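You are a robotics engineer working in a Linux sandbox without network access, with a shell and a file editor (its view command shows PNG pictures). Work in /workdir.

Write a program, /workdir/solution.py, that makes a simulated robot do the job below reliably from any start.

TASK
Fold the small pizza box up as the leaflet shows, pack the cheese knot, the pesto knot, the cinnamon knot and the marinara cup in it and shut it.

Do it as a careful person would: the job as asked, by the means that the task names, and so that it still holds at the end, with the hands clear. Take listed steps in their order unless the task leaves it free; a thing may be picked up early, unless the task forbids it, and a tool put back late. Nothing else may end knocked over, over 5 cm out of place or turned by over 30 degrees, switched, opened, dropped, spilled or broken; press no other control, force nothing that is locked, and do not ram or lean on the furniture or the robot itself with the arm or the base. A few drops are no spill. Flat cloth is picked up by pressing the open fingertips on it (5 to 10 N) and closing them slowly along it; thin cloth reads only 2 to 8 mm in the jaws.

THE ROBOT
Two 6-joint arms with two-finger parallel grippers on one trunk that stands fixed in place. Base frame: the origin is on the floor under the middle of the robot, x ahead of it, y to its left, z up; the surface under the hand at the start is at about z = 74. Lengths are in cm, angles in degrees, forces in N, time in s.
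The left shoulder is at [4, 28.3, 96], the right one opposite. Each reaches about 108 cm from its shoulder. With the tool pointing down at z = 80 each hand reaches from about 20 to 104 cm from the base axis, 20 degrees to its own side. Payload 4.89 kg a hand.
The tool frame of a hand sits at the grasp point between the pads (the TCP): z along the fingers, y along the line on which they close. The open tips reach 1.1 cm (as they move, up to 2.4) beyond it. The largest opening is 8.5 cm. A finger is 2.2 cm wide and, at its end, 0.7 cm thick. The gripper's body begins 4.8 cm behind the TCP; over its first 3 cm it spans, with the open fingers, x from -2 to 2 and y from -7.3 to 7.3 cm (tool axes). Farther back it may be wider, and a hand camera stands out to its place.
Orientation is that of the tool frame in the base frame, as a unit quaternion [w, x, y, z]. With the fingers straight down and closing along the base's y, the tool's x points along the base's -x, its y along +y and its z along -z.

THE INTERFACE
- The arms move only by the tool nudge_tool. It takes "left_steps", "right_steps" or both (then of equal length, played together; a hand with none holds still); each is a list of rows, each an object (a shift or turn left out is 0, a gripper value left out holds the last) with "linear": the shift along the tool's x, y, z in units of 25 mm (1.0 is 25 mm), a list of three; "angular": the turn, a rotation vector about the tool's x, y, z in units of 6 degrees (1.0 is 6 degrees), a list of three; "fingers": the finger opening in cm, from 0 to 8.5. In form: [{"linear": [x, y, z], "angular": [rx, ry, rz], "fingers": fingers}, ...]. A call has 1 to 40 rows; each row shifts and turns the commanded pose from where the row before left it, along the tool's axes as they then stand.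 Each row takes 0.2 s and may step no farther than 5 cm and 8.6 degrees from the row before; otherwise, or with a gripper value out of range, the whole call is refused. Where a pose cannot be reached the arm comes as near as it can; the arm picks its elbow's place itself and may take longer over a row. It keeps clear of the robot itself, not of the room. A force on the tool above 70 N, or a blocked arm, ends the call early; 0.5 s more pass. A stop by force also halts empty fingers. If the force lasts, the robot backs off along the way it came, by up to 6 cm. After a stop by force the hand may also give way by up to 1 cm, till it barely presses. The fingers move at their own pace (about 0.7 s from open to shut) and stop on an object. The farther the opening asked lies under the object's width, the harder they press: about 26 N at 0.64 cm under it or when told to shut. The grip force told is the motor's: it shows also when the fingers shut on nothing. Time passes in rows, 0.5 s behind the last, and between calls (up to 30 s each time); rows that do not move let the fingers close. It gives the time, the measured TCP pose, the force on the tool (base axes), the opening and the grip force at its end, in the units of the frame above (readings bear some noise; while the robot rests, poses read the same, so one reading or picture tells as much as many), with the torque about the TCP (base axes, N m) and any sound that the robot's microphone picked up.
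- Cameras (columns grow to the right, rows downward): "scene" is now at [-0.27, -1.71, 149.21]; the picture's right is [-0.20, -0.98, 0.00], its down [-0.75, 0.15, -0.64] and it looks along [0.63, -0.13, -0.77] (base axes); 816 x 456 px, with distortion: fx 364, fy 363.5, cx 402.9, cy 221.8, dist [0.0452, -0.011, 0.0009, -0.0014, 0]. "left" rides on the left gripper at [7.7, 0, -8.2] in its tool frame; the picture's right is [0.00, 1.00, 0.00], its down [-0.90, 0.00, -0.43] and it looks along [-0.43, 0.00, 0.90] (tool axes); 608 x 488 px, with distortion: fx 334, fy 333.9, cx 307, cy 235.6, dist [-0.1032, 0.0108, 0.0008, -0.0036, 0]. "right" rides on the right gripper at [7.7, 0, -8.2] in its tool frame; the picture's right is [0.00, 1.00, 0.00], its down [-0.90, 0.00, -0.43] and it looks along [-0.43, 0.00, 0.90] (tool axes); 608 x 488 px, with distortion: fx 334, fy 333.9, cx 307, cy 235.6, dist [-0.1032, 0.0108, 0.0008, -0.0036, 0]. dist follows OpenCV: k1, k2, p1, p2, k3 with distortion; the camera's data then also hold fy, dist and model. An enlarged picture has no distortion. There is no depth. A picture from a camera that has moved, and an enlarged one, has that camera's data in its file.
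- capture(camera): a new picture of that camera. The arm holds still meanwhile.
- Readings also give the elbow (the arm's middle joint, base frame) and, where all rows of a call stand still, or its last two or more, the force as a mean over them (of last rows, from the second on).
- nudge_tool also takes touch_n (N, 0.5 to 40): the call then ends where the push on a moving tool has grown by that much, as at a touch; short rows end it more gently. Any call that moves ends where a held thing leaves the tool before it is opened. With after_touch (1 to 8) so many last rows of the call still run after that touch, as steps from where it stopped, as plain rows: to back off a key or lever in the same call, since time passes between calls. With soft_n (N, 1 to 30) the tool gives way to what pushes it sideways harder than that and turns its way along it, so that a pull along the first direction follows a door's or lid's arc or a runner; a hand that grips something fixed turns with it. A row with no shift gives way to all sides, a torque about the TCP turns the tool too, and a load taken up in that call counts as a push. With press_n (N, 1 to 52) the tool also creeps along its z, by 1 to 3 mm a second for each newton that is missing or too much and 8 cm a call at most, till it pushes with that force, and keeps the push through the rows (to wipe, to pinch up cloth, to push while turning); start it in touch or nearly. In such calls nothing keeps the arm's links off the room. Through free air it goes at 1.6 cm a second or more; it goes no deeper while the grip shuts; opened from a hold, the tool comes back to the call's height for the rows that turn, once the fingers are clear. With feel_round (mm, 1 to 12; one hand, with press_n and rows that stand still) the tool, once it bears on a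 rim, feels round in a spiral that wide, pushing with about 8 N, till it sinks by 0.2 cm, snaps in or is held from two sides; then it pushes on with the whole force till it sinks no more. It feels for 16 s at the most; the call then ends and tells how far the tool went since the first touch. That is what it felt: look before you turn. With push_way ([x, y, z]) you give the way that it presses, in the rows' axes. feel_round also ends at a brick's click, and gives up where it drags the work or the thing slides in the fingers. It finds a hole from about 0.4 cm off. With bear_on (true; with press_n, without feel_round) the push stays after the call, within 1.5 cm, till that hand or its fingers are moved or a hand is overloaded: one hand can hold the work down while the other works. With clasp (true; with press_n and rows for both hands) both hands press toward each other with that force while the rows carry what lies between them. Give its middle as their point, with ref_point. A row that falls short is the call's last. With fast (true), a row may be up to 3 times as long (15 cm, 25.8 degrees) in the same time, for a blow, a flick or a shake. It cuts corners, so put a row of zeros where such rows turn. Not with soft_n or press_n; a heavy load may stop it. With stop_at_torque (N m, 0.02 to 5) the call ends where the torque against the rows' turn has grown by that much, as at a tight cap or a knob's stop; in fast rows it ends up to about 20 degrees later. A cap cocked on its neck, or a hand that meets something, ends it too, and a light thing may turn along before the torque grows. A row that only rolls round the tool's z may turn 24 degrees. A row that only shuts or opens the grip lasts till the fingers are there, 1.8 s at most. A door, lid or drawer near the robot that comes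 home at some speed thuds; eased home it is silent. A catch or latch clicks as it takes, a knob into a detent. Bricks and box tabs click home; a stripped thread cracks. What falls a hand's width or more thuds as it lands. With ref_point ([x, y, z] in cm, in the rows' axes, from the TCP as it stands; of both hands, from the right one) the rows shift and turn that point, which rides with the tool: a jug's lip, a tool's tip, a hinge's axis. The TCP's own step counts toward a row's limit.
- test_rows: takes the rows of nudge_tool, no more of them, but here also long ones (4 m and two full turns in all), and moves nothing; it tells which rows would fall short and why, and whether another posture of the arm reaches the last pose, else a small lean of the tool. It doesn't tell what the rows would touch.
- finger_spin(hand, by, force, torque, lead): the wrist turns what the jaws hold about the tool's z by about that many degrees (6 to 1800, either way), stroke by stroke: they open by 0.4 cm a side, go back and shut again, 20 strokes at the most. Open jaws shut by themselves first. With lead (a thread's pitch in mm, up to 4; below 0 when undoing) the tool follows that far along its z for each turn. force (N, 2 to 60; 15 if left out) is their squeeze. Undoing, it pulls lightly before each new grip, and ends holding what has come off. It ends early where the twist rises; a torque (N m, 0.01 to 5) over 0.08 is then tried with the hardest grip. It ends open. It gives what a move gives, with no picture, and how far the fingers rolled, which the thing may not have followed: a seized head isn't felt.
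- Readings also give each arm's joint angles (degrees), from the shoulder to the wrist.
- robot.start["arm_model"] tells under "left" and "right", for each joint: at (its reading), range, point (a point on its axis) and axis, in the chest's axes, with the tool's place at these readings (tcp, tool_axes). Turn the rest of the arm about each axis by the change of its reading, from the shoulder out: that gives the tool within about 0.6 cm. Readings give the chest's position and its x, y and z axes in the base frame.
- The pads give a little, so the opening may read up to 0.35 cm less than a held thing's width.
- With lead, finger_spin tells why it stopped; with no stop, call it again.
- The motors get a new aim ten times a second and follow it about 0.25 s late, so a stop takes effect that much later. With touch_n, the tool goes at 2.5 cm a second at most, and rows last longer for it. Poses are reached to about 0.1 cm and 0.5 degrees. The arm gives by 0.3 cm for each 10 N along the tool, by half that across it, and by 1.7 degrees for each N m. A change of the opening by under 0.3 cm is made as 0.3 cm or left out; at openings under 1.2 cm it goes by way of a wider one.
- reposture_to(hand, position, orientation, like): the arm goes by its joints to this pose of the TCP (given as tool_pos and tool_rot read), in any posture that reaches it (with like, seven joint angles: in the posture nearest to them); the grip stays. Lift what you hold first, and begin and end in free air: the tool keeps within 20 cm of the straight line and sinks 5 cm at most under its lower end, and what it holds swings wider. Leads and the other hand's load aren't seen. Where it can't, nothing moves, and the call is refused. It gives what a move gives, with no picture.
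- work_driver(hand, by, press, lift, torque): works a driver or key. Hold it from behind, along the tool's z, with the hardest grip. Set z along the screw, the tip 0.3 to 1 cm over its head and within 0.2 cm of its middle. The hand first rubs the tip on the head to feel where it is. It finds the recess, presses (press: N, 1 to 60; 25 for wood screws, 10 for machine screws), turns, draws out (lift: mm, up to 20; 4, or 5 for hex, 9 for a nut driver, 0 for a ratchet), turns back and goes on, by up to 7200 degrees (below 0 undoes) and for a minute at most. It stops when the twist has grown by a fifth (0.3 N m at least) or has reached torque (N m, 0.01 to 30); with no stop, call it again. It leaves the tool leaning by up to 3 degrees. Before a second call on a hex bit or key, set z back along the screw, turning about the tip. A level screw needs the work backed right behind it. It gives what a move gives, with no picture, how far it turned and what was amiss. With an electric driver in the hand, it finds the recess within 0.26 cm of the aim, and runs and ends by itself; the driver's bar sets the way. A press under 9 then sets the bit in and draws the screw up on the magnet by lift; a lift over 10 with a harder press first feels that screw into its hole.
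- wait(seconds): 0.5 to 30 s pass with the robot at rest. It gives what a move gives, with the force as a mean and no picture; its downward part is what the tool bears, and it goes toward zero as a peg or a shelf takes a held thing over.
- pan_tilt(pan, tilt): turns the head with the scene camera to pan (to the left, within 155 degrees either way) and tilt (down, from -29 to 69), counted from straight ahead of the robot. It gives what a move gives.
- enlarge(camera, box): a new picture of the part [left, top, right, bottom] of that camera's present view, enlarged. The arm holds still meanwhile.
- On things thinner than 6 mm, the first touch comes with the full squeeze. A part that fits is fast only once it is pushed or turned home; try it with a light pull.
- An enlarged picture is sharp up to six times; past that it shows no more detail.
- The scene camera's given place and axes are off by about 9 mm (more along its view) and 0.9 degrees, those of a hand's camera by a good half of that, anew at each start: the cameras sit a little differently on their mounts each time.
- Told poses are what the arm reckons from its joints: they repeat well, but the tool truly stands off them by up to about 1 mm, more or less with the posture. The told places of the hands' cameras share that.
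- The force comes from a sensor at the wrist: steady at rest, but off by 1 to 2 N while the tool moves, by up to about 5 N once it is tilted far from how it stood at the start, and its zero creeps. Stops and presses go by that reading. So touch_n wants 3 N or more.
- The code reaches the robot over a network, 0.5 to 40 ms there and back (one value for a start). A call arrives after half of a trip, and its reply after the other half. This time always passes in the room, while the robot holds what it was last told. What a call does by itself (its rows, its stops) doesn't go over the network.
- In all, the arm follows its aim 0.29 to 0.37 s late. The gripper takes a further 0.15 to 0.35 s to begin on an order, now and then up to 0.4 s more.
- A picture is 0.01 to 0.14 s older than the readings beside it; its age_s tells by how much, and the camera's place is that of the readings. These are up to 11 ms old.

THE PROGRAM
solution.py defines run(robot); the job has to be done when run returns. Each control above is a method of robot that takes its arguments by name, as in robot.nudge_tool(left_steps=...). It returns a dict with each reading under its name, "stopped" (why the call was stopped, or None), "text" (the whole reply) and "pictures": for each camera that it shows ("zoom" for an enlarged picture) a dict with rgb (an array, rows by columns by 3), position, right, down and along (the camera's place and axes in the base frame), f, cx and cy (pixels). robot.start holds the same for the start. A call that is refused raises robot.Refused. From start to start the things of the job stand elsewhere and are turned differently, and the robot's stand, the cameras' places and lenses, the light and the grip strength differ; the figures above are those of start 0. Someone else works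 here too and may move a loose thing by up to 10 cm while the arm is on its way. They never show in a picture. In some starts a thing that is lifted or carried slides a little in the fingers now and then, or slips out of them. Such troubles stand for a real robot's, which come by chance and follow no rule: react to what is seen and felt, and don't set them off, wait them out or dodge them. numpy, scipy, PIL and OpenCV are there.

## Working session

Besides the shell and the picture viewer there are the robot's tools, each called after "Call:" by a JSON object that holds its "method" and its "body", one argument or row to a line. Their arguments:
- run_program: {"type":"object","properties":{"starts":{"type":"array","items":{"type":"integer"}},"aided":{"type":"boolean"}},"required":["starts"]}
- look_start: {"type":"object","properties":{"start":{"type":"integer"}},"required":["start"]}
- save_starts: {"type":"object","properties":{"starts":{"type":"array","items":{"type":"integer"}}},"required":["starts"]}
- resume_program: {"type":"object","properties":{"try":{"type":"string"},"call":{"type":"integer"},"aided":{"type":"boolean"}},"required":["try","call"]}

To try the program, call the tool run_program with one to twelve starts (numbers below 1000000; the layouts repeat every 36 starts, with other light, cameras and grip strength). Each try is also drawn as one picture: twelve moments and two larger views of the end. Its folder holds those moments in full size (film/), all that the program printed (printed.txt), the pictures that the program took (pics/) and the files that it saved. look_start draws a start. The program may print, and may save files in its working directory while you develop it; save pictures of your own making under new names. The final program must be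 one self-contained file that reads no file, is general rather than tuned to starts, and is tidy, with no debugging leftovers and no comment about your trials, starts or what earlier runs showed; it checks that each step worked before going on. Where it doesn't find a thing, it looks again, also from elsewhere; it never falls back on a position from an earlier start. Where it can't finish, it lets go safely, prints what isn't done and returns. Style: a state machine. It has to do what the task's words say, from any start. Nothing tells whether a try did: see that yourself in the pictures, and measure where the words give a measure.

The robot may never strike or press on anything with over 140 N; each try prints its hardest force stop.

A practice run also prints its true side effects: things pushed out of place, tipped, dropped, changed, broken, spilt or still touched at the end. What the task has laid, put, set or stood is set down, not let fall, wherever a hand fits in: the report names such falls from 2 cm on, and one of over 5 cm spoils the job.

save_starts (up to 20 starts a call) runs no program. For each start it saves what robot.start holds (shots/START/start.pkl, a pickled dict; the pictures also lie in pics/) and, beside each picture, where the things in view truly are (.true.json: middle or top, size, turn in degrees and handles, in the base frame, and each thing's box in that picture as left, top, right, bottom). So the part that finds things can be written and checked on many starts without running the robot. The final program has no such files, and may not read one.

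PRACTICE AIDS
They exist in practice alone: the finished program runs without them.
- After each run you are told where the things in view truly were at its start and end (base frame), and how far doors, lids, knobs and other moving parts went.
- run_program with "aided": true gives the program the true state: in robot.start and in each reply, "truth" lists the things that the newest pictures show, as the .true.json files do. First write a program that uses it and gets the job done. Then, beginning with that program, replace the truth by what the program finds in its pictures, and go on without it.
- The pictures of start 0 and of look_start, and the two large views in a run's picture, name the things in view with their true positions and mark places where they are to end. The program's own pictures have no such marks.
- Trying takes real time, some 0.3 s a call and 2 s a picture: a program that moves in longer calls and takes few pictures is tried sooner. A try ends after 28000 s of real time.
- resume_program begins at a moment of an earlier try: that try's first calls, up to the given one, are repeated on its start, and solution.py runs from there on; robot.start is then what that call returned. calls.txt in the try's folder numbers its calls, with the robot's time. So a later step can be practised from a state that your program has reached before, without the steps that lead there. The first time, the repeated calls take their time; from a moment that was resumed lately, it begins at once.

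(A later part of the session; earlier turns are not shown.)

```bash
cd /workdir && cat src/f_move.py; cat dev/z_dev.py; cat dev/mock.py
```

```text
# ------------------------------------------------------------------------------------ moving

Pose = namedtuple('Pose', 'p R fingers', defaults=[None])


def shifted(pose, by):
    return pose._replace(p=pose.p + by)


def stepped(start, way, step, turn):
    """The poses of a way, with more put in between where a step would be too long."""
    poses = []
    for pose in way:
        spin = Rotation.from_matrix(start.R.T @ pose.R).as_rotvec(degrees=True)
        count = int(max(norm(pose.p - start.p) / step, norm(spin) / turn) - 1e-6) + 1
        poses += [Pose(start.p + (pose.p - start.p) * k / count,
                       start.R @ rot(unit(spin), norm(spin) * k / count), pose.fingers)
                  for k in range(1, count + 1)]
        start = pose
    return poses


def row_between(a, b):
    spin = Rotation.from_matrix(a.R.T @ b.R).as_rotvec(degrees=True)
    row = {'linear': np.round(a.R.T @ (b.p - a.p) / 2.5, 5).tolist(),
           'angular': np.round(spin / 6, 5).tolist()}
    return row if b.fingers is None else {**row, 'fingers': float(b.fingers)}


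def waypoints(hand, ends):
    """The given postures of an arm, the same lifted, and high ones all round in which it may wait."""
    arm = ARMS[hand]
    p, R, _ = arm.chain(A(ends))
    lifted, slack = arm.solve(p[:, None] + np.outer([6, 14, 24], UP), np.stack([R] * 3, 1))
    places = A([arm.base + out * heading(swing * arm.side) + up * UP for swing in range(-50, 80, 25)
                for out, up in ((36, 18), (52, 18), (42, 34))])
    waiting = arm.solve(places, A([down(180)] * len(places)))[0]
    waiting[:, 5] = np.resize(np.clip(A(ends)[:, 5], -120, 120), len(places))
    return np.concatenate([ends, lifted[slack > 0.5], waiting])


class Routes:
    """Free ways for both arms, moved one at a time along straight lines of their joint angles."""
    WIDE = 2.5

    def __init__(self, room, box, ends, openings):
        self.room, self.box, self.openings = room, box, openings
        self.postures = [waypoints(hand, ends[hand]) for hand in HANDS]
        self.shapes = [ARMS[hand].balls(q, openings[hand]) for hand, q in zip(HANDS, self.postures)]
        self.efforts = [(abs(q[:, None] - q) * (1.3, 1.3, 1, 1, 1, 0.8)).max(-1) for q in self.postures]
        left, right = map(self.clearance, self.shapes)
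        self.gaps = np.minimum(np.minimum.outer(left, right), ball_gap(self.shapes[0][:, None], self.shapes[1]) - 1)
        self.leg = lru_cache(None)(self.leg)

    def clearance(self, balls):
        return np.min([self.room.clearance(balls), (self.box.distance(balls) - RADII).min(-1),
                       balls[:, 0, 2] - TABLE - 6], 0)

    def leg(self, arm, a, b):
        a, b = self.postures[arm][[a, b]]
        path = np.linspace(a, b, 2 + int(abs(b - a).max() / 2.5))
        balls = ARMS[HANDS[arm]].balls(path, self.openings[HANDS[arm]])
        return path, balls, self.clearance(balls), abs(path - a)[:, :5].max(1) * 0.1

    def is_free(self, arm, before, after):
        """Whether one arm's move keeps wide of everything, but for its ends."""
        _, balls, clearance, along = self.leg(arm, before[arm], after[arm])
        least = np.minimum(np.minimum(self.gaps[before] + along, self.gaps[after] + along[::-1]) - 0.4, self.WIDE)
        return (clearance > least).all() and (ball_gap(balls, self.shapes[1 - arm][before[1 - arm]]) - 1 > least).all()

    def search(self, wanted):
        """The cheapest moves, as (hand, joint angles), from the first postures to a wanted pair."""
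        wanted = np.argwhere(wanted & (self.gaps > min(-0.5, self.gaps[0, 0])))
        if not len(wanted):
            return None
        usable = self.gaps >= min(self.WIDE, self.gaps[0, 0], self.gaps[tuple(wanted.T)].max()) - 0.4
        left = np.min([np.add.outer(self.efforts[0][i], self.efforts[1][j]) for i, j in wanted], 0)
        queue, came = [(0, 0, (0, 0), None, 0)], {}
        for _ in range(2500):
            if not queue:
                break
            _, cost, pair, before, arm = heapq.heappop(queue)
            if pair in came or (before and not self.is_free(arm, before, pair)):
                continue
            came[pair] = before, arm
            if left[pair] == 0:
                moves = []
                while came[pair][0]:
                    (before, arm), after = came[pair], pair
                    moves.insert(0, (HANDS[arm], self.leg(arm, before[arm], after[arm])[0]))
                    pair = before
                return moves
            for arm in (0, 1):
                for k, effort in enumerate(self.efforts[arm][pair[arm]] + 8):
                    after = (pair[0], k) if arm else (k, pair[1])
                    if usable[after] and after not in came:
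                        heapq.heappush(queue, (cost + effort + 1.3 * left[after], cost + effort, after, pair, arm))
        return None


class Motion:
    """Moves the arms, keeping them clear of the room, the box and each other."""

    def __init__(self, robot):
        self.robot, self.reading = robot, robot.start
        self.aim = {hand: self.pose(hand) for hand in HANDS}
        self.room, self.box = Room(), Box()
        self.clicks = self.slips = 0

    def read(self, hand, what):
        return A(self.reading[f'{hand}_{what}'], float)

    def pose(self, hand):
        turn = Rotation.from_quat(np.roll(self.read(hand, 'tool_rot'), -1))
        return Pose(self.read(hand, 'tool_pos'), turn.as_matrix())

    def tip(self, hand):
        """Where the closed fingertips are, in the box frame."""
        pose = self.pose(hand)
        return self.box.local(pose.p + pose.R[:, 2] * TIP)

    def joints(self, hand):
        return ARMS[hand].solve(*self.pose(hand)[:2])[0]

    def shape(self, hand):
        return ARMS[hand].balls(self.joints(hand), self.read(hand, 'opening'))

    def at(self, tip, R, fingers=None):
        """The pose that puts the closed fingertips at a point of the box frame."""
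        R = self.box.axes @ R
        return Pose(self.box.world(tip) - R[:, 2] * TIP, R, fingers)

    def settle(self, *hands):
        self.aim.update({hand: self.pose(hand) for hand in hands})

    def go_together(self, ways, step=3.0, turn=6.0, rest=0, **options):
        """Move hands through their poses, then rest for some rows. Tells if a touch ended it."""
        paths = {hand: stepped(self.aim[hand], way, step, turn) for hand, way in ways.items()}
        count = max(map(len, paths.values())) + rest
        paths = {hand: [self.aim[hand]] + path + [path[-1]._replace(fingers=None)] * (count - len(path))
                 for hand, path in paths.items()}
        for first in range(0, count, 40):
            self.reading = self.robot.nudge_tool(**options, **{
                f'{hand}_steps': list(map(row_between, path[first:first + 40], path[first + 1:]))
                for hand, path in paths.items()})
            self.aim.update({hand: path[min(first + 40, count)]._replace(fingers=None)
                             for hand, path in paths.items()})
            self.clicks += self.reading['text'].count('click')
            stop = self.reading['stopped'] or ''
            if 'out of reach' in self.reading['text']:
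                short = max(norm(self.pose(hand).p - self.aim[hand].p) for hand in ways)
                self.settle(*ways)
                if short > 1 and not stop:
                    raise Trouble('an arm fell short of its pose')
            if stop:
                self.settle(*ways)
                if 'left the tool' in stop:
                    self.slips += 1
                    done = first + int(re.search(r'row (\d+)', stop)[1])
                    return self.go_together({hand: path[min(done + 1, count):] for hand, path in paths.items()},
                                            step, turn, **options)
                if 'touch_n' in options and 'changed by' in stop:
                    return True
                raise Trouble(stop)
        if 'press_n' in options:
            self.settle(*ways)
        return False

    def go(self, hand, way, **options):
        return self.go_together({hand: way}, **options)

    def stay(self, hand, fingers=None, rest=3, **options):
        """Stand still for some rows, perhaps setting the fingers."""
        self.go(hand, [self.aim[hand]._replace(fingers=fingers)], rest=rest, **options)

    def feel_along(self, hand, way, **options):
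        """Move through free air with care; a touch that is met twice at one place is an obstacle."""
        met = np.inf
        while self.go(hand, way, touch_n=6, **options):
            if norm(self.aim[hand].p - met) < 0.7:
                raise Trouble('something is in the way of the fingers')
            met, way = self.aim[hand].p, way[-1:]

    def land(self, hand, pose):
        """Come down until the fingers touch, which has to be near the pose."""
        self.feel_along(hand, [shifted(pose, 1.2 * UP)])
        if not self.go(hand, [shifted(pose, -1.2 * UP)], step=0.3, touch_n=4):
            raise Trouble('the fingers found nothing to press on')

    def pressing(self, hand, force):
        """The options of a move that pushes straight down; the arm gives more across the tool."""
        below = -self.aim[hand].R[2]
        way = unit(below * (1.5, 1.5, 1))
        return {'press_n': float(force * way @ below), 'push_way': way.tolist()}

    def rise(self, hand, height=HOVER):
        """Draw a hand back along its axis until its fingertips are so high, or as far as it can go."""
        self.settle(hand)
        load = self.read(hand, 'force')[2]
        if load > 5:
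            self.go(hand, [shifted(self.aim[hand], UP * (load / 25 + 0.6))], step=0.8, rest=1)
            self.settle(hand)
        p, R, _ = self.aim[hand]
        way = [Pose(p + R[:, 2] / R[2, 2] * lift, R) for lift in np.arange(0.5, height - self.tip(hand)[2] + 0.5, 0.5)]
        way = [pose for pose in way if ARMS[hand].solve(pose.p, R)[1] > 0.2]
        if way:
            self.go(hand, [way[0], way[-1]], rest=1)
            self.settle(hand)

    def travel(self, goals, sweep=None, sight=None):
        """Bring one hand or both to their poses through free air.

        A second arm without a goal keeps off the shapes in `sweep` and out of the balls of `sight`.
        """
        self.settle(*HANDS)
        ends = {hand: [self.joints(hand)] for hand in HANDS}
        openings = {hand: self.read(hand, 'opening') for hand in HANDS}
        for hand, pose in goals.items():
            ends[hand].append(ARMS[hand].solve(pose.p, pose.R)[0])
            openings[hand] = pose.fingers
        routes, wanted = Routes(self.room, self.box, ends, openings), []
        for hand, shapes, others in zip(HANDS, routes.shapes, routes.shapes[::-1]):
            if hand in goals:
                wanted.append(np.arange(len(shapes)) == 1)
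                continue
            fine = ball_gap(shapes[:, None], others[1:2] if sweep is None else np.r_[others[1:2], sweep]).min(1) > 4
            if sight is not None:
                fine &= (norm(shapes[:, :, None] - sight[:, :3]) > RADII[:, None] + sight[:, 3]).all((1, 2))
            wanted.append(fine)
        moves = routes.search(np.outer(*wanted))
        if moves is None:
            raise Blocked('there is no free way for the arms')
        for hand, legs in groupby(moves, lambda move: move[0]):
            self.follow(hand, np.concatenate([path for _, path in legs]), goals[hand].fingers if hand in goals else None)

    def follow(self, hand, path, fingers):
        p, R, _ = ARMS[hand].chain(path)
        effort = np.maximum(norm(np.diff(p, axis=0)) / 4.4, A(list(map(angle_between, R, R[1:]))) / 7.8)
        effort = np.r_[0, np.cumsum(effort + 1e-6)]
        marks = np.linspace(0, effort[-1], 2 + int(effort[-1]))[1:]
        p, R, _ = ARMS[hand].chain(np.stack([np.interp(marks, effort, joint) for joint in path.T], -1))
        self.go(hand, [Pose(*pose, fingers) for pose in zip(p, R)], step=4.9, turn=8.5, rest=1)
        self.settle(hand)


class Sight(Motion):
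    """Takes the hand cameras to where they see, and keeps the picture of the box up to date."""
    CAMERA, GAZE = A([7.7, 0, -8.2]), A([-0.3, 0, 0.954])

    def __init__(self, robot):
        super().__init__(robot)
        self.cameras = {hand: Camera() for hand in HANDS}
        self.locked, self.doubted = (), None

    def picture(self, hand):
        picture = self.robot.capture(camera=hand)['pictures'][hand]
        return View(picture, self.cameras[hand], zip(self.shape(OTHER[hand]), RADII + 0.5))

    def view_of(self, focus, distance, yaws, hands=HANDS):
        """The view, if there is one, from above a point, at the earliest of the yaws that suits."""
        options = []
        for hand in hands:
            arm, now = ARMS[hand], self.joints(hand)
            for rank, yaw in enumerate(yaws):
                for lean in (0, 12, 24, 36):
                    R = rot(heading(azimuth(arm.base - focus) + 90), lean) @ down(yaw, 17.5, yaw + 180)
                    for more in (0, 5, 10):
                        p = focus - R @ (self.GAZE * (distance + more) + self.CAMERA)
                        q, slack = arm.solve(p, R)
                        balls = arm.balls(q, 8.5)
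                        if min(slack, self.room.clearance(balls), (self.box.distance(balls) - RADII).min()) > 1.5:
                            cost = 25 * rank + 12 * (lean + more) + abs(q - now).max() + 2 * norm(p - arm.base)
                            options.append((cost, hand, Pose(p, R, 8.5)))
                            break
        for _, hand, pose in sorted(options, key=lambda option: option[0])[:8]:
            eye = pose.p + pose.R @ self.CAMERA
            with suppress(Blocked):
                self.travel({hand: pose}, sight=np.linspace([*eye, 4], [*focus, 22], 6))
                return [self.picture(hand)]
        return []

    def slack_folds(self):
        """The folds that spring, with how far they may be off."""
        return {name: 8 if name in FRONT else 3 for name, fold in self.box.folds.items() if abs(fold) > 5 and name not in self.locked}

    def locate(self, *hands):
        """Correct the box's pose from where the cameras are now.

        A doubt ends the step, unless the same pose was doubted before and has been inspected since.
        """
        box, share, _ = fit_box([self.picture(hand) for hand in hands], self.box, self.slack_folds())
        if share > 0.45 and self.box.is_near(box.pose, 1.5):
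            self.box = self.box.at(box.pose)
        elif self.doubted is None or not self.box.is_near(self.doubted, 0.7):
            self.doubted = self.box.pose
            raise Trouble('the box is not where it was')

    def inspect(self, names=(), focus=(0, 7)):
        """Look at the box from above; find its pose anew, and how far the named panels are folded."""
        views = []
        for turns, distance in (((0, 180, 30, 210, -30, 150, 60, 240, -60, 120), 38), ((90, 270, 60, 240), 46)):
            views += self.view_of(self.box.world([*focus, 0]), distance, self.box.pose[2] + A(turns))
            box = measure_box(views, self.box, names, self.slack_folds()) if views else None
            if box is not None:
                self.box = box
                return views
        raise Trouble('the box is not to be seen')


# ======================================================= development hook (not in the final program)
import pickle, time, base64, zlib, builtins, traceback
np.set_printoptions(precision=2, suppress=True, linewidth=200)
_log = open('log.txt', 'w')
def L(*a): _log.write(' '.join(str(x) for x in a) + '\n'); _log.flush()
def print(*a): L('!!', *a)
def short(n): return ''.join(w[0] for w in n.split()).upper() if ' ' in n else n.upper()
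class Spy:
    def __init__(s, robot):
        s.r, s.start, s.Refused, s.n, s.T, s.clock, s.lastmove = robot, robot.start, robot.Refused, 0, {}, 0, 0
        s.take(robot.start)
    def take(s, r):
        s.seen = set()
        for t in r.get('truth') or []:
            n = t['name'].replace('small pizza box ', '').replace('lid wing', 'wing').replace('lid flap', 'flap')
            s.T[n] = t; s.seen.add(n)
        if 'clock' in r: s.clock, s.lastmove = r['clock'], s.n
        return r
    def __getattr__(s, name):
        def call(**k):
            s.n += 1; r = s.take(getattr(s.r, name)(**k))
            if name != 'capture':
                extra = [l[:150] for l in r['text'].split('\n') if not l.startswith(('left_', 'right_', 'chest', 'head pan', 'clock', 'left joints', 'right joints', 'stops so far'))]
                J = s.job
                for h in HANDS:
                    if h + '_steps' in k:
                        L(f"  [{s.n}] t={s.clock} {h[0]} n{len(k[h+'_steps'])} tip {J.box.local(A(r[h+'_tool_pos'])+Rotation.from_quat(np.roll(r[h+'_tool_rot'],-1)).as_matrix()[:,2]*TIP)} F {A(r[h+'_force'])@J.box.axes} op {r[h+'_opening']} gf {r[h+'_grasp_force']}", *extra, '|', s.state())
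            return r
        return call
    def box(s):
        if 'small pizza box' not in s.T: return None
        b = s.T['small pizza box']
        return Box([*b['centre'][:2], b['yaw']], {n: s.T[n]['now'] for n in BLANK if n in s.T and 'now' in s.T[n]})
    def state(s):
        b = s.box()
        if b is None: return ''
        return f"{b.pose} " + ' '.join(f"{short(n)}={b.folds[n]:.0f}" for n in BLANK if n in s.seen and abs(b.folds[n]) > 1.5)
DATA = []
def compare(self, tag, names=()):
    t = self.robot.box()
    if t is None: L(f' ~ {tag}', self.box.pose, ' '.join(f"{short(n)} {self.box.folds[n]:.0f}" for n in names)); return
    L(f' ~ [{self.robot.n}] {tag} err', np.r_[t.local(self.box.origin)[:2], wrap(self.box.pose[2] - t.pose[2])], ' '.join(f"{short(n)} {self.box.folds[n]:.0f}/{t.folds[n]:.0f}" for n in names))
def cheat(self, names):
    t = self.robot.box()
    if OVERRIDE and t is not None:
        self.box = self.box.folded({n: t.folds[n] for n in BLANK if n not in self.locked})
        if OVERRIDE > 1 or norm((self.box.pose - t.pose)[:2]) > 0.7: self.box = self.box.at(t.pose)
_picture, _locate, _inspect, _choose, _judge = Sight.picture, Sight.locate, Sight.inspect, Job.choose, Job.judge
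def picture(self, hand):
    v = _picture(self, hand); t = self.robot.box()
    DATA.append(dict(n=self.robot.n, hand=hand, other=self.shape(OTHER[hand]), tag=getattr(self, 'tag', None), task=self.task and self.task.name, prior=(self.box.pose, self.box.folds), locked=self.locked,
                     truth=t and (t.pose, t.folds), seen=set(self.robot.seen), things={n: self.robot.T[n]['centre'] for n in THINGS if n in self.robot.T}, camera=dict(vars(self.cameras[hand]))))
    return v
def looked(original, tag):
    def wrapper(self, *a, **k):
        names = (a[0] if a else ()) if tag == 'inspect' else ()
        self.tag = (tag, names, self.robot.n); out = []
        try:
            out = original(self, *a, **k)
        except Trouble as e:
            L(' ~ FAILED', tag, e)
            if not OVERRIDE or 'free way' in str(e) or 'short' in str(e): raise
            self.box = self.box.at(self.robot.box().pose)
        finally:
            self.tag = None
        compare(self, tag, names); cheat(self, names)
        return out
    return wrapper
def choose(self):
    if self.views: self.views = []; compare(self, 'survey'); L(' things', {short(n): p - self.robot.T[n]['centre'][:2] if n in self.robot.T else p for n, p in self.places.items()})
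    state = dict(maps=np.round(self.room.maps * 4).clip(-127, 127).astype(np.int8), box=(self.box.pose, self.box.folds), cameras={h: vars(c) for h, c in self.cameras.items()}, places=self.places, done=self.done, locked=self.locked, reading={k: v for k, v in self.reading.items() if k.startswith(('left_', 'right_'))})
    pickle.dump(state, open(f'state{self.robot.lastmove}.pkl', 'wb')); pickle.dump(DATA, open('looks.pkl', 'wb'))
    t0 = time.time(); nxt = _choose(self)
    if nxt: L(f'== [{self.robot.lastmove}] t={self.robot.clock} {nxt.__name__} {self.task.name if nxt.__name__ not in ("slide_box", "give_up") else ""} box {self.box.pose}')
    if nxt and sum(map(len, self.failures.values())) > 7: return None
    if nxt and STOP and (STOP in self.done or sum(map(len, self.failures.values())) > 2): return None
    return nxt
def judge(self, worked):
    L(' ~ judge', self.task.name, 'ok' if worked else 'NOT OK'); return _judge(self, worked)
Sight.picture, Sight.locate, Sight.inspect, Job.choose, Job.judge = picture, looked(_locate, 'locate'), looked(_inspect, 'inspect'), choose, judge
def run(robot):
    spy = Spy(robot); job = spy.job = Job(spy); t0 = time.process_time()
    if RESUME:
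        s = pickle.loads(zlib.decompress(base64.b64decode(RESUME)))
        job.room.maps = s['maps'].astype(np.float32) / 4; job.box = Box(*s['box']); job.places.update(s['places']); job.done, job.locked = s['done'], s['locked']
        for h in HANDS: vars(job.cameras[h]).update(s['cameras'][h])
        job.find_blank = job.choose
    try:
        job.run()
    except Exception:
        L(traceback.format_exc()); raise
    finally:
        pickle.dump(DATA, open('looks.pkl', 'wb')); L(f'== END t={spy.clock} calls {spy.n} cpu {time.process_time() - t0:.0f}', spy.state())
exec(open('/workdir/dev/ld.py').read())
class Refused(Exception): pass
class Robot:
    Refused=Refused
    def __init__(s,st):
        s.p={h:A(st[h+'_tool_pos'],float) for h in HANDS}; s.R={h:down(180) for h in HANDS}; s.op={h:8.5 for h in HANDS}; s.t=0; s.n=0; s.F={h:np.zeros(3) for h in HANDS}; s.gf=0; s.mingap=9; s.start=s.reply()
    def reply(s,stop=None):
        r={'stopped':stop,'text':''}
        for h in HANDS: r.update({h+'_tool_pos':s.p[h],h+'_tool_rot':np.roll(Rotation.from_matrix(s.R[h]).as_quat(),1),h+'_opening':s.op[h],h+'_force':s.F[h],h+'_grasp_force':3})
        return r
    def nudge_tool(s,**k):
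        s.n+=1; n=0
        for h in HANDS:
            rows=k.get(h+'_steps',[]); assert len(rows)<=40; n=max(n,len(rows)); p0=s.p[h]
            for r in rows:
                d=A(r['linear'])*2.5; w=A(r['angular'])*6; assert norm(d)<=5 and norm(w)<=8.6,(d,w)
                s.p[h]=s.p[h]+s.R[h]@d; s.R[h]=s.R[h]@Rotation.from_rotvec(w,degrees=True).as_matrix(); s.op[h]=r.get('fingers',s.op[h]); assert 0<=s.op[h]<=8.5
                q,sl=ARMS[h].solve(s.p[h],s.R[h]); o=OTHER[h]
                g=ball_gap(ARMS[h].balls(q,s.op[h]),ARMS[o].balls(ARMS[o].solve(s.p[o],s.R[o])[0],s.op[o]))
                if sl<0 or g<0: print('   BAD',s.job.task and s.job.task.name,h,'slack %.1f gap %.1f'%(sl,g),s.job.tip(h),[f.name for f in __import__('traceback').extract_stack()][-7:-1])
            if rows and k.get('touch_n')==4: s.p[h]=s.p[h]+1.2*UP; s.t+=2; return s.reply('changed by')
            if rows and s.job.task and s.job.task.name in BLANK:
                nm=s.job.task.name; s.F[h]=s.job.box.axes@heading(BLANK[nm].out if nm in BLANK else -90)*(13 if nm=='front wall' else 26)*(s.job.tip(h)[2]<6 and norm(s.p[h]-p0)>.2 and not k.get("touch_n"))
            if rows and s.op[h]==0 and s.job.task and s.job.task.name=='inner wall' and s.job.tip(h)[2]==3: s.op[h]=1
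        s.t+=.5+.2*n*(2.5 if 'touch_n' in k else 1)
        return s.reply()
def inspect(self,names=(),focus=(0,7)):
    v=self.view_of(self.box.world([*focus,0]),38,self.box.pose[2]+A((0,180,30,210,-30,150,60,240,-60,120)))
    if not v: print('   no view')
    return v
def spot(self,view): return True
Sight.picture=lambda s,h:1; Sight.locate=lambda s,*h:None; Sight.inspect=inspect; Job.spot=spot
_c=Job.choose
def choose(self):
    t0=time.time(); n=_c(self)
    if n: self.log.append(f"{'SLIDE' if n.__name__=='slide_box' else ''.join(w[0] for w in self.task.name.split())}@{self.robot.t:.0f}")
    return n
Job.choose=choose
def judge(self,w): self.done.add(self.task.name); self.locked=(); self.box=self.box.folded(WALLED) if self.task.name=='inner wall' else self.box; return self.choose
Job.judge=judge
_t=Motion.travel
def travel(self,goals,**k):
    try: return _t(self,goals,**k)
    except Trouble:
        pickle.dump((goals,k,self.reading,self.box.pose,self.box.folds,self.room.maps),open('/tmp/fail.pkl','wb')); print('   no way',self.task and self.task.name,list(k)); raise
Motion.travel=travel
def rooms(pat):
    for d in sorted(glob.glob('/workdir/runs/%s*'%pat)):
        if os.path.exists(d+'/room.pkl'): yield d,pickle.load(open(d+'/room.pkl','rb'))[:3]
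        elif glob.glob(d+'/state*.pkl'):
            s=pickle.load(open(min(glob.glob(d+'/state*.pkl'),key=lambda p:int(p.split('state')[1][:-4])),'rb')); yield d,(s['maps'].astype(np.float32)/4,s['box'][0],s['places'])
def one(item):
    path,(maps,pose,things)=item; st=start(0)
    for h in HANDS: st[h+'_tool_pos'][2]=115
    R=Robot(st); J=R.job=Job(R); J.room.maps=maps; J.box=Box(pose); J.places.update(things); J.find_blank=J.choose; J.log=[]; t0=time.time()
    J.run(); print(path[14:],*J.log,'calls',R.n,'cpu %.0f'%(time.time()-t0),flush=True)
import multiprocessing as mp
with mp.Pool(int(os.environ.get('J',os.cpu_count()))) as P: P.map(one,[r for p in sys.argv[1:] for r in rooms(p)],1)
```

```bash
cd /workdir && cat src/c_see.py src/d_room.py; cat dev/ld.py dev/ed.py dev/br.py
```

```text
# ------------------------------------------------------------------------------------ seeing

GRID_LOW, GRID_SIZE, CELL = A([0.0, -140.0]), (290, 460), 0.5
GRID = GRID_LOW + CELL * np.moveaxis(np.indices(GRID_SIZE), 0, -1)


class Camera:
    """What is known of one hand camera: how it sits off its told place, and its colours."""

    def __init__(self):
        self.offset = np.zeros(6)
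        self.card = A([0.18, -0.34])
        self.table = A([0.0, -0.02])


class View:
    """One picture of a hand camera; colours are kept as log(R/G), log(B/G) and log brightness."""

    def __init__(self, picture, camera, obstructions=()):
        self.camera = camera
        self.told = A(picture['position'], float)
        self.told_axes = A([picture[k] for k in ('right', 'down', 'along')], float).T
        self.focal = A([picture['f'], picture.get('fy', picture['f'])])
        self.middle = A([picture['cx'], picture['cy']])
        self.dist = picture.get('dist', np.zeros(5))
        rgb = np.log(cv2.GaussianBlur(picture['rgb'].astype(np.float32), (0, 0), 0.9) + 3)
        self.colour = np.dstack([rgb[..., 0] - rgb[..., 1], rgb[..., 2] - rgb[..., 1], rgb.mean(2)])
        top = rgb.max(2)
        dark = (top < np.percentile(top, 80) - 0.85) & (norm(self.colour[..., :2] - camera.table) < 0.42)
        parts, _ = ndimage.label(cv2.morphologyEx(dark.astype(np.uint8), cv2.MORPH_OPEN, np.ones((7, 7))))
        hidden = ((parts > 0) & (np.bincount(parts.ravel())[parts] > 2500)).astype(np.uint8)
        for centre, radius in obstructions:
            depth = (centre - self.told) @ self.told_axes[:, 2]
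            if depth > max(radius, 0.6 * norm(centre - self.told)):
                size = radius * self.focal[0] * norm(centre - self.told) / depth ** 2
                cv2.circle(hidden, [int(k) for k in self.project(centre)], int(size), 1, -1)
        self.seen = 1 - cv2.dilate(hidden, np.ones((7, 7))).astype(np.float32)

    @property
    def eye(self):
        return self.told + self.told_axes @ self.camera.offset[:3]

    def project(self, points, offset=None):
        offset = self.camera.offset if offset is None else offset
        p = (points - self.told) @ self.told_axes - offset[:3]
        p = p - np.cross(np.radians(offset[3:]), p)
        depth = np.maximum(p[..., 2], 1e-3)
        x, y = p[..., 0] / depth, p[..., 1] / depth
        r2 = np.minimum(x * x + y * y, 2.2)
        k1, k2, p1, p2, k3 = self.dist
        gain = 1 + r2 * (k1 + r2 * (k2 + r2 * k3))
        xy = np.stack([x * gain + (2 * p1 * x * y + p2 * (r2 + 2 * x * x)) * (r2 < 2.2),
                       y * gain + (2 * p2 * x * y + p1 * (r2 + 2 * y * y)) * (r2 < 2.2)], -1)
        return self.middle + self.focal * np.clip(xy, -9, 9)

    @staticmethod
    def read(image, pixels):
        flat = pixels.astype(np.float32).reshape(-1, pixels.shape[-2], 2)
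        return cv2.remap(image, flat, None, cv2.INTER_LINEAR).reshape(pixels.shape[:-1] + image.shape[2:])

    def from_above(self, image, height=0.0):
        """An image of this view laid on the map's grid, at a height over the table."""
        return self.read(image, self.project(np.dstack([GRID, np.full(GRID_SIZE, TABLE + height)])))

    def card(self):
        """How much each pixel looks like card, from 0 to 1."""
        off = (self.colour[..., :2] - self.camera.card) / (0.17, 0.2)
        card = np.exp(-dot(off, off) ** 1.5 * 0.7).astype(np.float32)
        return cv2.morphologyEx(card, cv2.MORPH_CLOSE, np.ones((5, 5)))

    def contrast(self):
        """How sharply the brightness changes round each pixel."""
        change = cv2.morphologyEx(self.colour[..., 2], cv2.MORPH_GRADIENT, np.ones((3, 3)))
        return cv2.GaussianBlur(np.minimum(change, 0.5), (0, 0), 1.2)


def edge_samples(spacing=0.6):
    """Points along the outline of every flat panel: panel number, point, way along the edge."""
    rows = []
    for number, panel in enumerate(BLANK.values()):
        for a, b in zip(panel.outline, np.roll(panel.outline, -1, 0)):
            count = int(norm(b - a) / spacing)
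            rows += [[number, *(a + (b - a) * (k + 0.5) / count), *unit(b - a)] for k in range(count)]
    rows = A(rows)
    return rows[:, 0].astype(int), rows[:, 1:4], rows[:, 4:]


EDGE_PANEL, EDGE_POINT, EDGE_WAY = edge_samples()


def placed(box, panels, points):
    """Where points of the flat blank are, each on its panel of the folded box."""
    R, t = (A(each)[panels] for each in zip(*box.frames.values()))
    return np.einsum('nij,nj->ni', R, points) + t


class Edges:
    """The edges of the box as one view should show them."""

    def __init__(self, box, view):
        R = A([frame[0] for frame in box.frames.values()])[EDGE_PANEL]
        self.panel, self.flat = EDGE_PANEL, EDGE_POINT
        points, way = self.points(box), np.einsum('nij,nj->ni', R, EDGE_WAY)
        outward = unit(np.cross(way, points - view.eye))
        outward *= np.sign(dot(outward, np.cross(way, R[..., 2])))[:, None]
        self.flat = EDGE_POINT + np.outer(np.sign(dot(outward, R[..., 2])), UP * CARD / 2)
        points = self.points(box)
        pixels = view.project(points)
        own = np.arange(len(BLANK))[:, None] == EDGE_PANEL
        front = np.where(own, np.inf, box.pierced(view.eye, points - 0.1 * outward)).min(0)
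        keep = (front > 1 - 0.5 / norm(points - view.eye)) & (view.read(view.seen, pixels) > 0.99)
        tangent = unit(view.project(points + 0.2 * way) - pixels)
        normal = tangent[:, ::-1] * (1, -1)
        normal *= np.sign(dot(normal, view.project(points + 0.2 * outward) - pixels))[:, None]
        behind = np.minimum(box.pierced(view.eye, points + 0.25 * outward).min(0),
                            box.pierced(view.eye, points + 0.7 * outward).min(0))
        self.rim = np.isinf(behind)[keep]
        self.panel, self.flat, self.pixels, self.normal = (
            each[keep] for each in (self.panel, self.flat, pixels, normal))

    def points(self, box):
        return placed(box, self.panel, self.flat)

    def match(self, view, card, reach):
        """How far out along its normal each rim sample finds the card's rim, and how plainly."""
        steps = np.arange(-reach - 3, reach + 3.1, 0.5)
        line = self.pixels[:, None] + steps[:, None] * self.normal[:, None]
        cardness, seen = view.read(card, line), view.read(view.seen, line) > 0.99
        fall = (cardness[:, :-12] - cardness[:, 12:]) * seen[:, :-12] * seen[:, 12:]
        colour = view.read(view.colour, line)[..., :2]
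        slope = norm(colour[:, 8:-4] - colour[:, 4:-8]) * (fall > 0.35)
        weight = slope * np.exp(-0.5 * (steps[6:-6] / reach) ** 2)
        near = abs(np.arange(slope.shape[1]) - weight.argmax(1)[:, None]) <= 4
        peak = np.maximum(slope - 0.6 * (slope * near).max(1, keepdims=True), 0) * near
        found = self.rim & (peak.sum(1) > 0)
        return peak @ steps[6:-6] / (peak.sum(1) + 1e-9), found


def fit_box(views, box, loose=None, slide=(1.0, 3.0), calibrate=False, reaches=(12, 8, 5, 3, 3)):
    """Fit the box's pose, the `loose` folds and, if asked, the cameras to the rims in the views.

    `loose` and `slide` tell how far off the folds and the pose may be. Gives the box, the share
    of the rim that was found in place, and the uncertainty that is left in each figure.
    """
    loose = loose or {}
    cameras = list({id(view.camera): view.camera for view in views}.values()) * calibrate
    first = np.concatenate([box.pose, [box.folds[name] for name in loose]] + [np.zeros(6)] * len(cameras))
    spread = np.r_[slide[0], slide[0], slide[1], list(loose.values()), [0.5] * 6 * len(cameras)]
    size = 3 + len(loose)
    state = np.concatenate([first[:size]] + [camera.offset for camera in cameras])
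    cards = [view.card() for view in views]

    def build(values):
        return Box(values[:3], {**box.folds, **dict(zip(loose, values[3:size]))})

    for reach in reaches:
        now = build(state)
        nudged = [build(state + 0.01 * step) for step in np.eye(len(state))[:size]]
        slopes, misses, expected = [], [], 0
        for view, card in zip(views, cards):
            edges = Edges(now, view)
            if not edges.rim.any():
                continue
            miss, found = edges.match(view, card, reach)
            moved = [view.project(edges.points(each)) for each in nudged]
            for camera in cameras:
                moved += [view.project(edges.points(now), camera.offset + 0.01 * step)
                          if camera is view.camera else edges.pixels for step in np.eye(6)]
            slopes.append((dot(A(moved) - edges.pixels, edges.normal).T / 0.01)[found])
            misses.append(miss[found])
            expected += edges.rim.sum()
        if not expected:
            return box, 0.0, spread[:size]
        J, miss, change = np.concatenate(slopes), np.concatenate(misses), np.zeros(len(state))
        for scale in (reach, reach / 2, reach / 3, reach / 3):
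            weight = 0.1 / (1 + ((miss - J @ change) / scale) ** 2) ** 2
            normal = J.T @ (J * weight[:, None]) + np.diag(spread ** -2.0)
            change = np.linalg.solve(normal, J.T @ (weight * miss) + (first - state) / spread ** 2)
        state = state + change
        for k, camera in enumerate(cameras):
            camera.offset = state[size + 6 * k:size + 6 * k + 6]
    share = (abs(miss - J @ change) < 2).sum() / max(expected, 25)
    return build(state), share, np.sqrt(np.diag(np.linalg.inv(normal)))[:size]


def search_box(views, box, turn=180, shift=np.inf):
    """Slide and turn the box's silhouette over the views; gives the best pose and its score."""
    seen = sum(view.from_above(view.seen) for view in views)
    card = sum(view.from_above((2 * view.card() - 1) * view.seen) for view in views)
    card = (card / np.maximum(seen, 1)).astype(np.float32)[::2, ::2]
    eye, cells = views[0].eye, GRID[::2, ::2]
    best = (-np.inf, box)
    for yaw in box.pose[2] + np.arange(-turn, turn, 3.0):
        turned, shape = box.at([*box.pose[:2], yaw]), np.zeros((101, 101), np.uint8)
        for name in BLANK:
            ray = turned.corners(name) - eye
            shadow = (eye + ray * (TABLE - eye[2]) / np.minimum(ray[:, 2:], -5) - turned.origin)[:, 1::-1]
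            cv2.fillConvexPoly(shape, np.round((shadow + 50) * 16).astype(np.int32), 1, shift=4)
        kernel = (2.0 * shape - cv2.dilate(shape, np.ones((7, 7)))) / shape.sum()
        score = cv2.filter2D(card, -1, kernel.astype(np.float32), borderType=cv2.BORDER_CONSTANT)
        score[norm(cells - box.pose[:2]) > shift] = -np.inf
        where = np.unravel_index(score.argmax(), score.shape)
        if score[where] > best[0]:
            best = (score[where], turned.at([*cells[where], wrap(yaw)]))
    return best[1], best[0]


def fold_range(name):
    """Between which folds a panel may rest as long as nothing locks it."""
    tops = {'front wall': 54, 'wall top': 60, 'inner wall': 54, 'back wall': 88}
    return (-40, 104) if 'ear' in name else (0, tops.get(name, 100))


def measure_box(views, box, names, loose):
    """The box as the views show it, where it may have moved and the named folds may be anything."""
    cards = [((2 * view.card() - 1) * view.seen)[::2, ::2] for view in views]
    contrasts = [(view.contrast() - 0.12) * view.seen for view in views]

    def likeness(guess):
        """Card fills the box's silhouette, its raised edges stand out, its folds are as expected."""
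        total = -sum(3 * min(abs(guess.folds[name] - box.folds[name]), 35) for name in names)
        edges = placed(guess, EDGE_PANEL, EDGE_POINT)
        edges = edges[edges[:, 2] > TABLE + 2.5]
        for view, card, contrast in zip(views, cards, contrasts):
            shape = np.zeros(card.shape, np.uint8)
            for name in BLANK:
                cv2.fillConvexPoly(shape, np.round(view.project(guess.corners(name)) * 8).astype(np.int32), 1, shift=4)
            total += card[shape > 0].sum()
            if len(edges):
                shown = guess.pierced(view.eye, edges).min(0) > 0.98
                total += 30 * view.read(contrast, view.project(edges)) @ shown
        return total

    for lost in (False, True):
        guess = search_box(views, box, turn=45, shift=20)[0] if lost else box
        guess = guess.at(fit_box(views, guess, {**loose, **dict.fromkeys(names, 10)}, slide=(2, 5))[0].pose)
        if names:
            step = (4, 8, 12)[len(names) - 1]
            low, high = A([fold_range(name) for name in names]).T
            trials = product(*(np.arange(a, b + 1, step) for a, b in zip(low, high)))
            trials, best = [[box.folds[name] for name in names], [90] * len(names), *trials], None
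            for step in (8, 8, 4, 4, 2, 1, 1):
                best = max(trials, key=lambda folds: likeness(guess.folded(dict(zip(names, folds)))))
                trials = [best, *np.clip(best + step * A(list(product((0, -1, 1), repeat=len(names)))), low, high)]
            guess = guess.folded(dict(zip(names, best)))
        fitted, share, _ = fit_box(views, guess, {**loose, **dict.fromkeys(names, 3)}, reaches=(8, 5, 3, 3))
        if share > 0.6:
            return guess.at(fitted.pose)
    return None


# ---------------------------------------------------------------------------------- the table

THINGS = ('cheese knot', 'pesto knot', 'cinnamon knot', 'marinara cup')


def footprint(box, grow=0.0):
    """The map cells under the box."""
    mask = np.zeros(GRID_SIZE, np.uint8)
    for name in BLANK:
        cells = (box.corners(name)[:, 1::-1] - GRID_LOW[::-1]) / CELL
        cv2.fillConvexPoly(mask, np.round(cells).astype(np.int32), 1)
    return depth_in(mask == 0) <= grow


def depth_in(mask):
    """How far inside the mask each cell lies; below 0 outside it."""
    if mask.all() or not mask.any():
        return np.full(mask.shape, 99.0 if mask.any() else -99.0)
    return CELL * (ndimage.distance_transform_edt(mask) - ndimage.distance_transform_edt(~mask))


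def learn_colours(views, box):
    """Take each camera's colours of card and table from the flat blank and its surroundings."""
    on, around = footprint(box, -1.5), footprint(box, 7) & ~footprint(box, 2)
    for camera in {view.camera for view in views}:
        laid = [(view.from_above(view.colour)[..., :2], view.from_above(view.seen) > 0.99)
                for view in views if view.camera is camera]
        card = np.concatenate([colour[on & seen] for colour, seen in laid])
        table = np.concatenate([colour[around & seen] for colour, seen in laid])
        if len(card) > 500:
            camera.card = np.median(card, 0)
            camera.table = camera.card + (-0.18, 0.32)
            grey = table[norm(table - camera.table) < 0.12]
            if len(grey) > 200:
                camera.table = np.median(grey, 0)


def ground_in(view, blank):
    """Which cells a view shows as bare table top (or mat), as the floor below, and at all."""
    smooth = cv2.GaussianBlur(view.colour, (0, 0), 1.5)
    light = cv2.GaussianBlur(view.colour[..., 2], (0, 0), 0.8)
    rough = view.from_above(cv2.morphologyEx(light, cv2.MORPH_GRADIENT, np.ones((5, 5))))
    tint = view.from_above(smooth)[..., :2] - view.camera.table
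    seen = (view.from_above(view.seen) > 0.99) & (norm(GRID - view.eye[:2]) < 1.5 * (view.eye[2] - TABLE))
    grey = seen & (norm(tint) < 0.1) & (tint[..., 0] - tint[..., 1] < 0.085) & (rough < 0.13)
    mat = ndimage.binary_opening(seen & (tint[..., 0] < -0.3), iterations=2)
    known = ndimage.binary_dilation(mat, iterations=3) | blank
    parts, _ = ndimage.label(ndimage.binary_opening(grey | known, iterations=2))
    sizes = np.bincount(parts.ravel())
    joined = np.isin(parts, parts[blank]) | (sizes[parts] * CELL ** 2 > 900)
    floor = seen & (tint[..., 0] > 0.28) & (tint[..., 1] > -0.35) & ~blank
    return joined & (parts > 0) & (grey | mat), floor, seen


def best_rectangle(votes):
    """The turned rectangle on the map that holds the most votes, as a mask."""
    centre = (np.argwhere(votes > 0).mean(0) * CELL + GRID_LOW)
    steps = np.arange(-120, 120.0)
    plane = np.stack(np.meshgrid(steps, steps, indexing='ij'), -1)

    def best_at(yaw):
        cells = (centre + plane @ rot(UP, yaw)[:2, :2].T - GRID_LOW) / CELL
        turned = View.read(votes, cells[..., ::-1]) - 1e-3
        limits = [[100, 140], [100, 140]]
        for axis in (0, 1, 0, 1, 0, 1):
            total = np.cumsum(turned.take(range(*limits[1 - axis]), 1 - axis).sum(1 - axis))
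            end = (total - np.minimum.accumulate(total)).argmax()
            begin = total[:end + 1].argmin()
            limits[axis] = [begin + 1, max(end + 1, begin + 2)]
        return total[end] - total[begin], yaw, limits

    _, yaw, _ = max(best_at(yaw) for yaw in np.arange(0, 90, 3.0))
    _, yaw, limits = max(best_at(yaw + more) for more in np.arange(-2.5, 2.6, 0.5))
    along = (GRID - centre) @ rot(UP, yaw)[:2, :2] - steps[0] + 0.5
    return ((along > A(limits)[:, 0]) & (along < A(limits)[:, 1])).all(-1)


def blobs(likeness, least, most):
    """The middles of the round patches of a map whose area lies between two bounds."""
    parts, count = ndimage.label(ndimage.binary_opening(ndimage.binary_fill_holes(likeness > 0.5)))
    found = []
    for number, window in enumerate(ndimage.find_objects(parts), 1):
        window = tuple(slice(max(0, each.start - 1), each.stop + 1) for each in window)
        part = parts[window] == number
        weight = np.maximum(likeness[window], ndimage.binary_erosion(part)) * ndimage.binary_dilation(part)
        if least < weight.sum() * CELL ** 2 < most:
            middle = (GRID[window] * weight[..., None]).sum((0, 1)) / weight.sum()
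            if norm(GRID[window][part] - middle).max() < 3.4:
                found.append(middle)
    return found


def doughy(colour):
    """How much colours, taken against the table's, look like a knot."""
    return np.clip((-colour[..., 1] - 0.42) / 0.12, 0, 1) * (colour[..., 0] > -0.1)


def find_things(view):
    """The knots and cups that a view shows, as (middle, colour) and as middles."""
    colour = cv2.GaussianBlur(view.colour, (0, 0), 0.8) - np.r_[view.camera.table, 0].astype(np.float32)
    seen = ndimage.binary_erosion(view.from_above(view.seen, 2) > 0.99, iterations=5)
    seen &= norm(GRID - view.eye[:2]) < view.eye[2] - TABLE
    low, high = view.from_above(colour, 1.7), view.from_above(colour, 3.05)
    red = np.clip((high[..., 0] + high[..., 1] - 0.06) / 0.1, 0, 1) * (high[..., 0] > 0.1)

    def cell(middle):
        return tuple(np.round((middle - GRID_LOW) / CELL).astype(int))

    knots = [(middle, np.median(low[norm(GRID - middle) < 1.5], 0))
             for middle in blobs(doughy(low), 8, 24) if seen[cell(middle)]]
    return knots, [middle for middle in blobs(red, 12, 30)
                   if seen[cell(middle)] and red[abs(norm(GRID - middle) - 4.2) < 0.6].mean() < 0.15]


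def name_things(knots, cups):
    """Tell apart three knots and a cup that stand together: the reddest, then the brightest."""
    for cup in sorted(cups, key=lambda cup: sum(norm(knot[0] - cup) for knot in knots)):
        near = [knot for knot in knots if norm(knot[0] - cup) < 22]
        if len(near) == 3:
            near.sort(key=lambda knot: knot[1][0])
            pesto, cheese = sorted(near[:2], key=lambda knot: knot[1][2])
            return dict(zip(THINGS, (cheese[0], pesto[0], near[2][0], cup)))
    return None


def tray_under(things):
    """The map cells of the square tray on which the things stand two by two."""
    places = A(list(things.values()))
    offsets = (places - places.mean(0)) @ (1, 1j)
    yaw = np.degrees(np.angle((offsets ** 4).sum())) / 4 + 45
    return (abs((GRID - places.mean(0)) @ rot(UP, yaw)[:2, :2]) < 9.7).all(-1)


class Room:
    """The table top and what stands on it, as maps of distances."""
    TALL, LOW = 28.0, 3.5

    def __init__(self):
        self.maps = np.full(GRID_SIZE + (3,), 99, np.float32)
        self.maps[..., 1] = 31 - GRID[..., 0]

    def chart(self, views, box, tray):
        """Until this is done, tall things are taken to stand everywhere ahead of the robot."""
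        blank = footprint(box, 1.5)
        bare, floor, seen = np.any([ground_in(view, blank) for view in views], 0)
        top = best_rectangle(np.where(bare & ~floor, 1, -1.0 * (floor & ~bare)).astype(np.float32))
        free = ndimage.binary_closing(bare | blank | (depth_in(tray) > -3), iterations=4)
        tall = ndimage.binary_opening(seen & ~free & (depth_in(top) > 2.5), iterations=5)
        parts, _ = ndimage.label(tall)
        tall |= depth_in(tall & (np.bincount(parts.ravel())[parts] * CELL ** 2 < 300)) > -5
        self.maps = np.dstack([depth_in(top), -depth_in(tall), -depth_in(tray) - 0.5])

    def lookup(self, points):
        """At each point: how far it is inside the table's edge, from tall things and from the tray."""
        cells = np.round((points[..., :2] - GRID_LOW) / CELL).astype(int)
        cells = np.clip(cells, 0, A(GRID_SIZE) - 1)
        return np.moveaxis(self.maps[cells[..., 0], cells[..., 1]], -1, 0)

    def clearance(self, balls):
        """How far an arm stays off the table and the things on it; the fingers may touch the table."""
        _, tall, low = self.lookup(balls)
        height = balls[..., 2] - TABLE
        gap = np.minimum(*(np.where((away > 0) & (over > 0), np.hypot(away, over), np.maximum(away, over))
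                           for away, over in ((tall, height - self.TALL), (low, height - self.LOW))))
        gap[..., 4:] = np.minimum(gap[..., 4:], height[..., 4:] + 1)
        return (gap - RADII).min(-1)
import glob,pickle,json,time,sys,os
from PIL import Image
for f in sorted(glob.glob('/workdir/src/[a-y]_*.py')): exec(compile(open(f).read(),f,'exec'))
np.set_printoptions(precision=2,suppress=True,linewidth=200)
def truth(s):
    T={}
    for c in ['scene','left','right']:
        for t in json.load(open(f'/workdir/shots/{s}/pics/000_{c}.true.json'))['things']: T[t['name']]=t
    return T
def start(s): return pickle.load(open(f'/workdir/shots/{s}/start.pkl','rb'))
def tpose(T): b=T['small pizza box']; return A([*b['centre'][:2],b['yaw']])
def overlay(rgb,view,box,k=2):
    im=cv2.resize(rgb,None,fx=k,fy=k,interpolation=cv2.INTER_CUBIC); e=Edges(box,view)
    for p,r in zip(e.pixels,e.rim): cv2.circle(im,(int(round((p[0]+.5)*k-.5)),int(round((p[1]+.5)*k-.5))),1,(255,0,0) if r else (0,0,255),-1)
    return im
def sheet(tiles,n,name='m'):
    tiles=list(tiles); tiles+=[tiles[0]*0]*(-len(tiles)%n)
    Image.fromarray(np.vstack([np.hstack(tiles[i:i+n]) for i in range(0,len(tiles),n)])).save(f'/workdir/pics/{name}.png')
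def looks(run):
    d=(glob.glob(f"/workdir/runs/{run}") or glob.glob(f"/workdir/runs/{run}*"))[0]; D=pickle.load(open(d+'/looks.pkl','rb'))
    P=[p for p in sorted(glob.glob(d+'/pics/*_left.png')+glob.glob(d+'/pics/*_right.png'),key=lambda p:int(os.path.basename(p).split('_')[0])) if not os.path.basename(p).startswith('000')][-len(D):]
    assert len(P)==len(D),(len(P),len(D))
    for e,p in zip(D,P):
        assert p.endswith(e['hand']+'.png'); e['file']=p; e['run']=os.path.basename(d)
    return D
def picture(e):
    j=json.load(open(e['file'][:-3]+'json')); j=j.get('camera',j) if isinstance(j.get('camera'),dict) else j
    j['rgb']=A(Image.open(e['file']).convert('RGB')); return j
def view(e,cam=None):
    if cam is None: cam=Camera(); vars(cam).update(e['camera'])
    p=picture(e); v=View(p,cam,zip(e['other'],RADII+0.5)); v.rgb=p['rgb']; return v
def label(im,t):
    im=np.ascontiguousarray(im); cv2.putText(im,t,(4,16),cv2.FONT_HERSHEY_SIMPLEX,0.55,(0,0,0),3); cv2.putText(im,t,(4,16),cv2.FONT_HERSHEY_SIMPLEX,0.55,(255,255,0),1); return im
def job_at(run,k):
    """A Job in the state saved at call k, with the arms where calls.txt / log say"""
    s=pickle.load(open(f'/workdir/runs/{run}/state{k}.pkl','rb'))
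    class R: start=s.get('reading') or {h+'_'+w:v for h in HANDS for w,v in (('tool_pos',[50,20*ARMS[h].side,110]),('tool_rot',[0,0,1,0]),('opening',8.5))}
    job=Job(R); job.room.maps=s['maps'].astype(np.float32)/4; job.box=Box(*s['box']); job.places.update(s['places']); job.done,job.locked=s['done'],s['locked']
    return job
def room_picture(job,k=2):
    m=job.room.maps; im=np.zeros(GRID_SIZE+(3,),np.uint8); im[m[...,0]>0]=150; im[m[...,1]<=0]=(200,60,60); im[m[...,2]<=0]=(60,60,200); im[footprint(job.box)]=(200,170,100)
    im=cv2.resize(im,None,fx=k,fy=k,interpolation=cv2.INTER_NEAREST)
    for h,c in zip(HANDS,((0,255,0),(255,255,0))):
        for b,r in zip(job.shape(h),RADII): cv2.circle(im,[int(v) for v in ((b[:2]-GRID_LOW)/CELL*k)[::-1]],int(r/CELL*k),c,1)
    return np.ascontiguousarray(im[::-1,::-1])
def sub(f,a,b):
    f='/workdir/src/'+f; s=open(f).read(); assert s.count(a)==1,(f,s.count(a),a); open(f,'w').write(s.replace(a,b))
def between(f,a,b,new):
    f='/workdir/src/'+f; s=open(f).read(); i=s.index(a); j=s.index(b,i+1) if b else len(s); open(f,'w').write(s[:i]+new+s[j:])
#!/usr/bin/env python3
# brief: one line per run
import sys,glob,re,os
for d in sorted(sum([glob.glob('/workdir/runs/'+a) or glob.glob('/workdir/runs/'+a+'*') for a in sys.argv[1:]],[])):
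    out=[]
    for l in open(d+'/log.txt'):
        m=re.match(r'== \[(\d+)\] t=\S+ (\w+) (.*?) ?box',l)
        if m: out.append(('/' if m[2]=='slide_box' else 'GIVEUP' if m[2]=='give_up' else ''.join(w[0] for w in m[3].split()) if ' ' in m[3] else m[3])+'@'+m[1])
        elif l.startswith('!!'): out.append('<'+l[3:].strip()[:70]+'>')
        elif 'FAILED' in l: out.append('<F '+l[10:17].strip()+'>')
        elif 'NOT OK' in l: out.append('X')
        elif 'Error' in l or l.startswith('== END'): out.append(l.strip()[:150])
    print(os.path.basename(d),*out)
```

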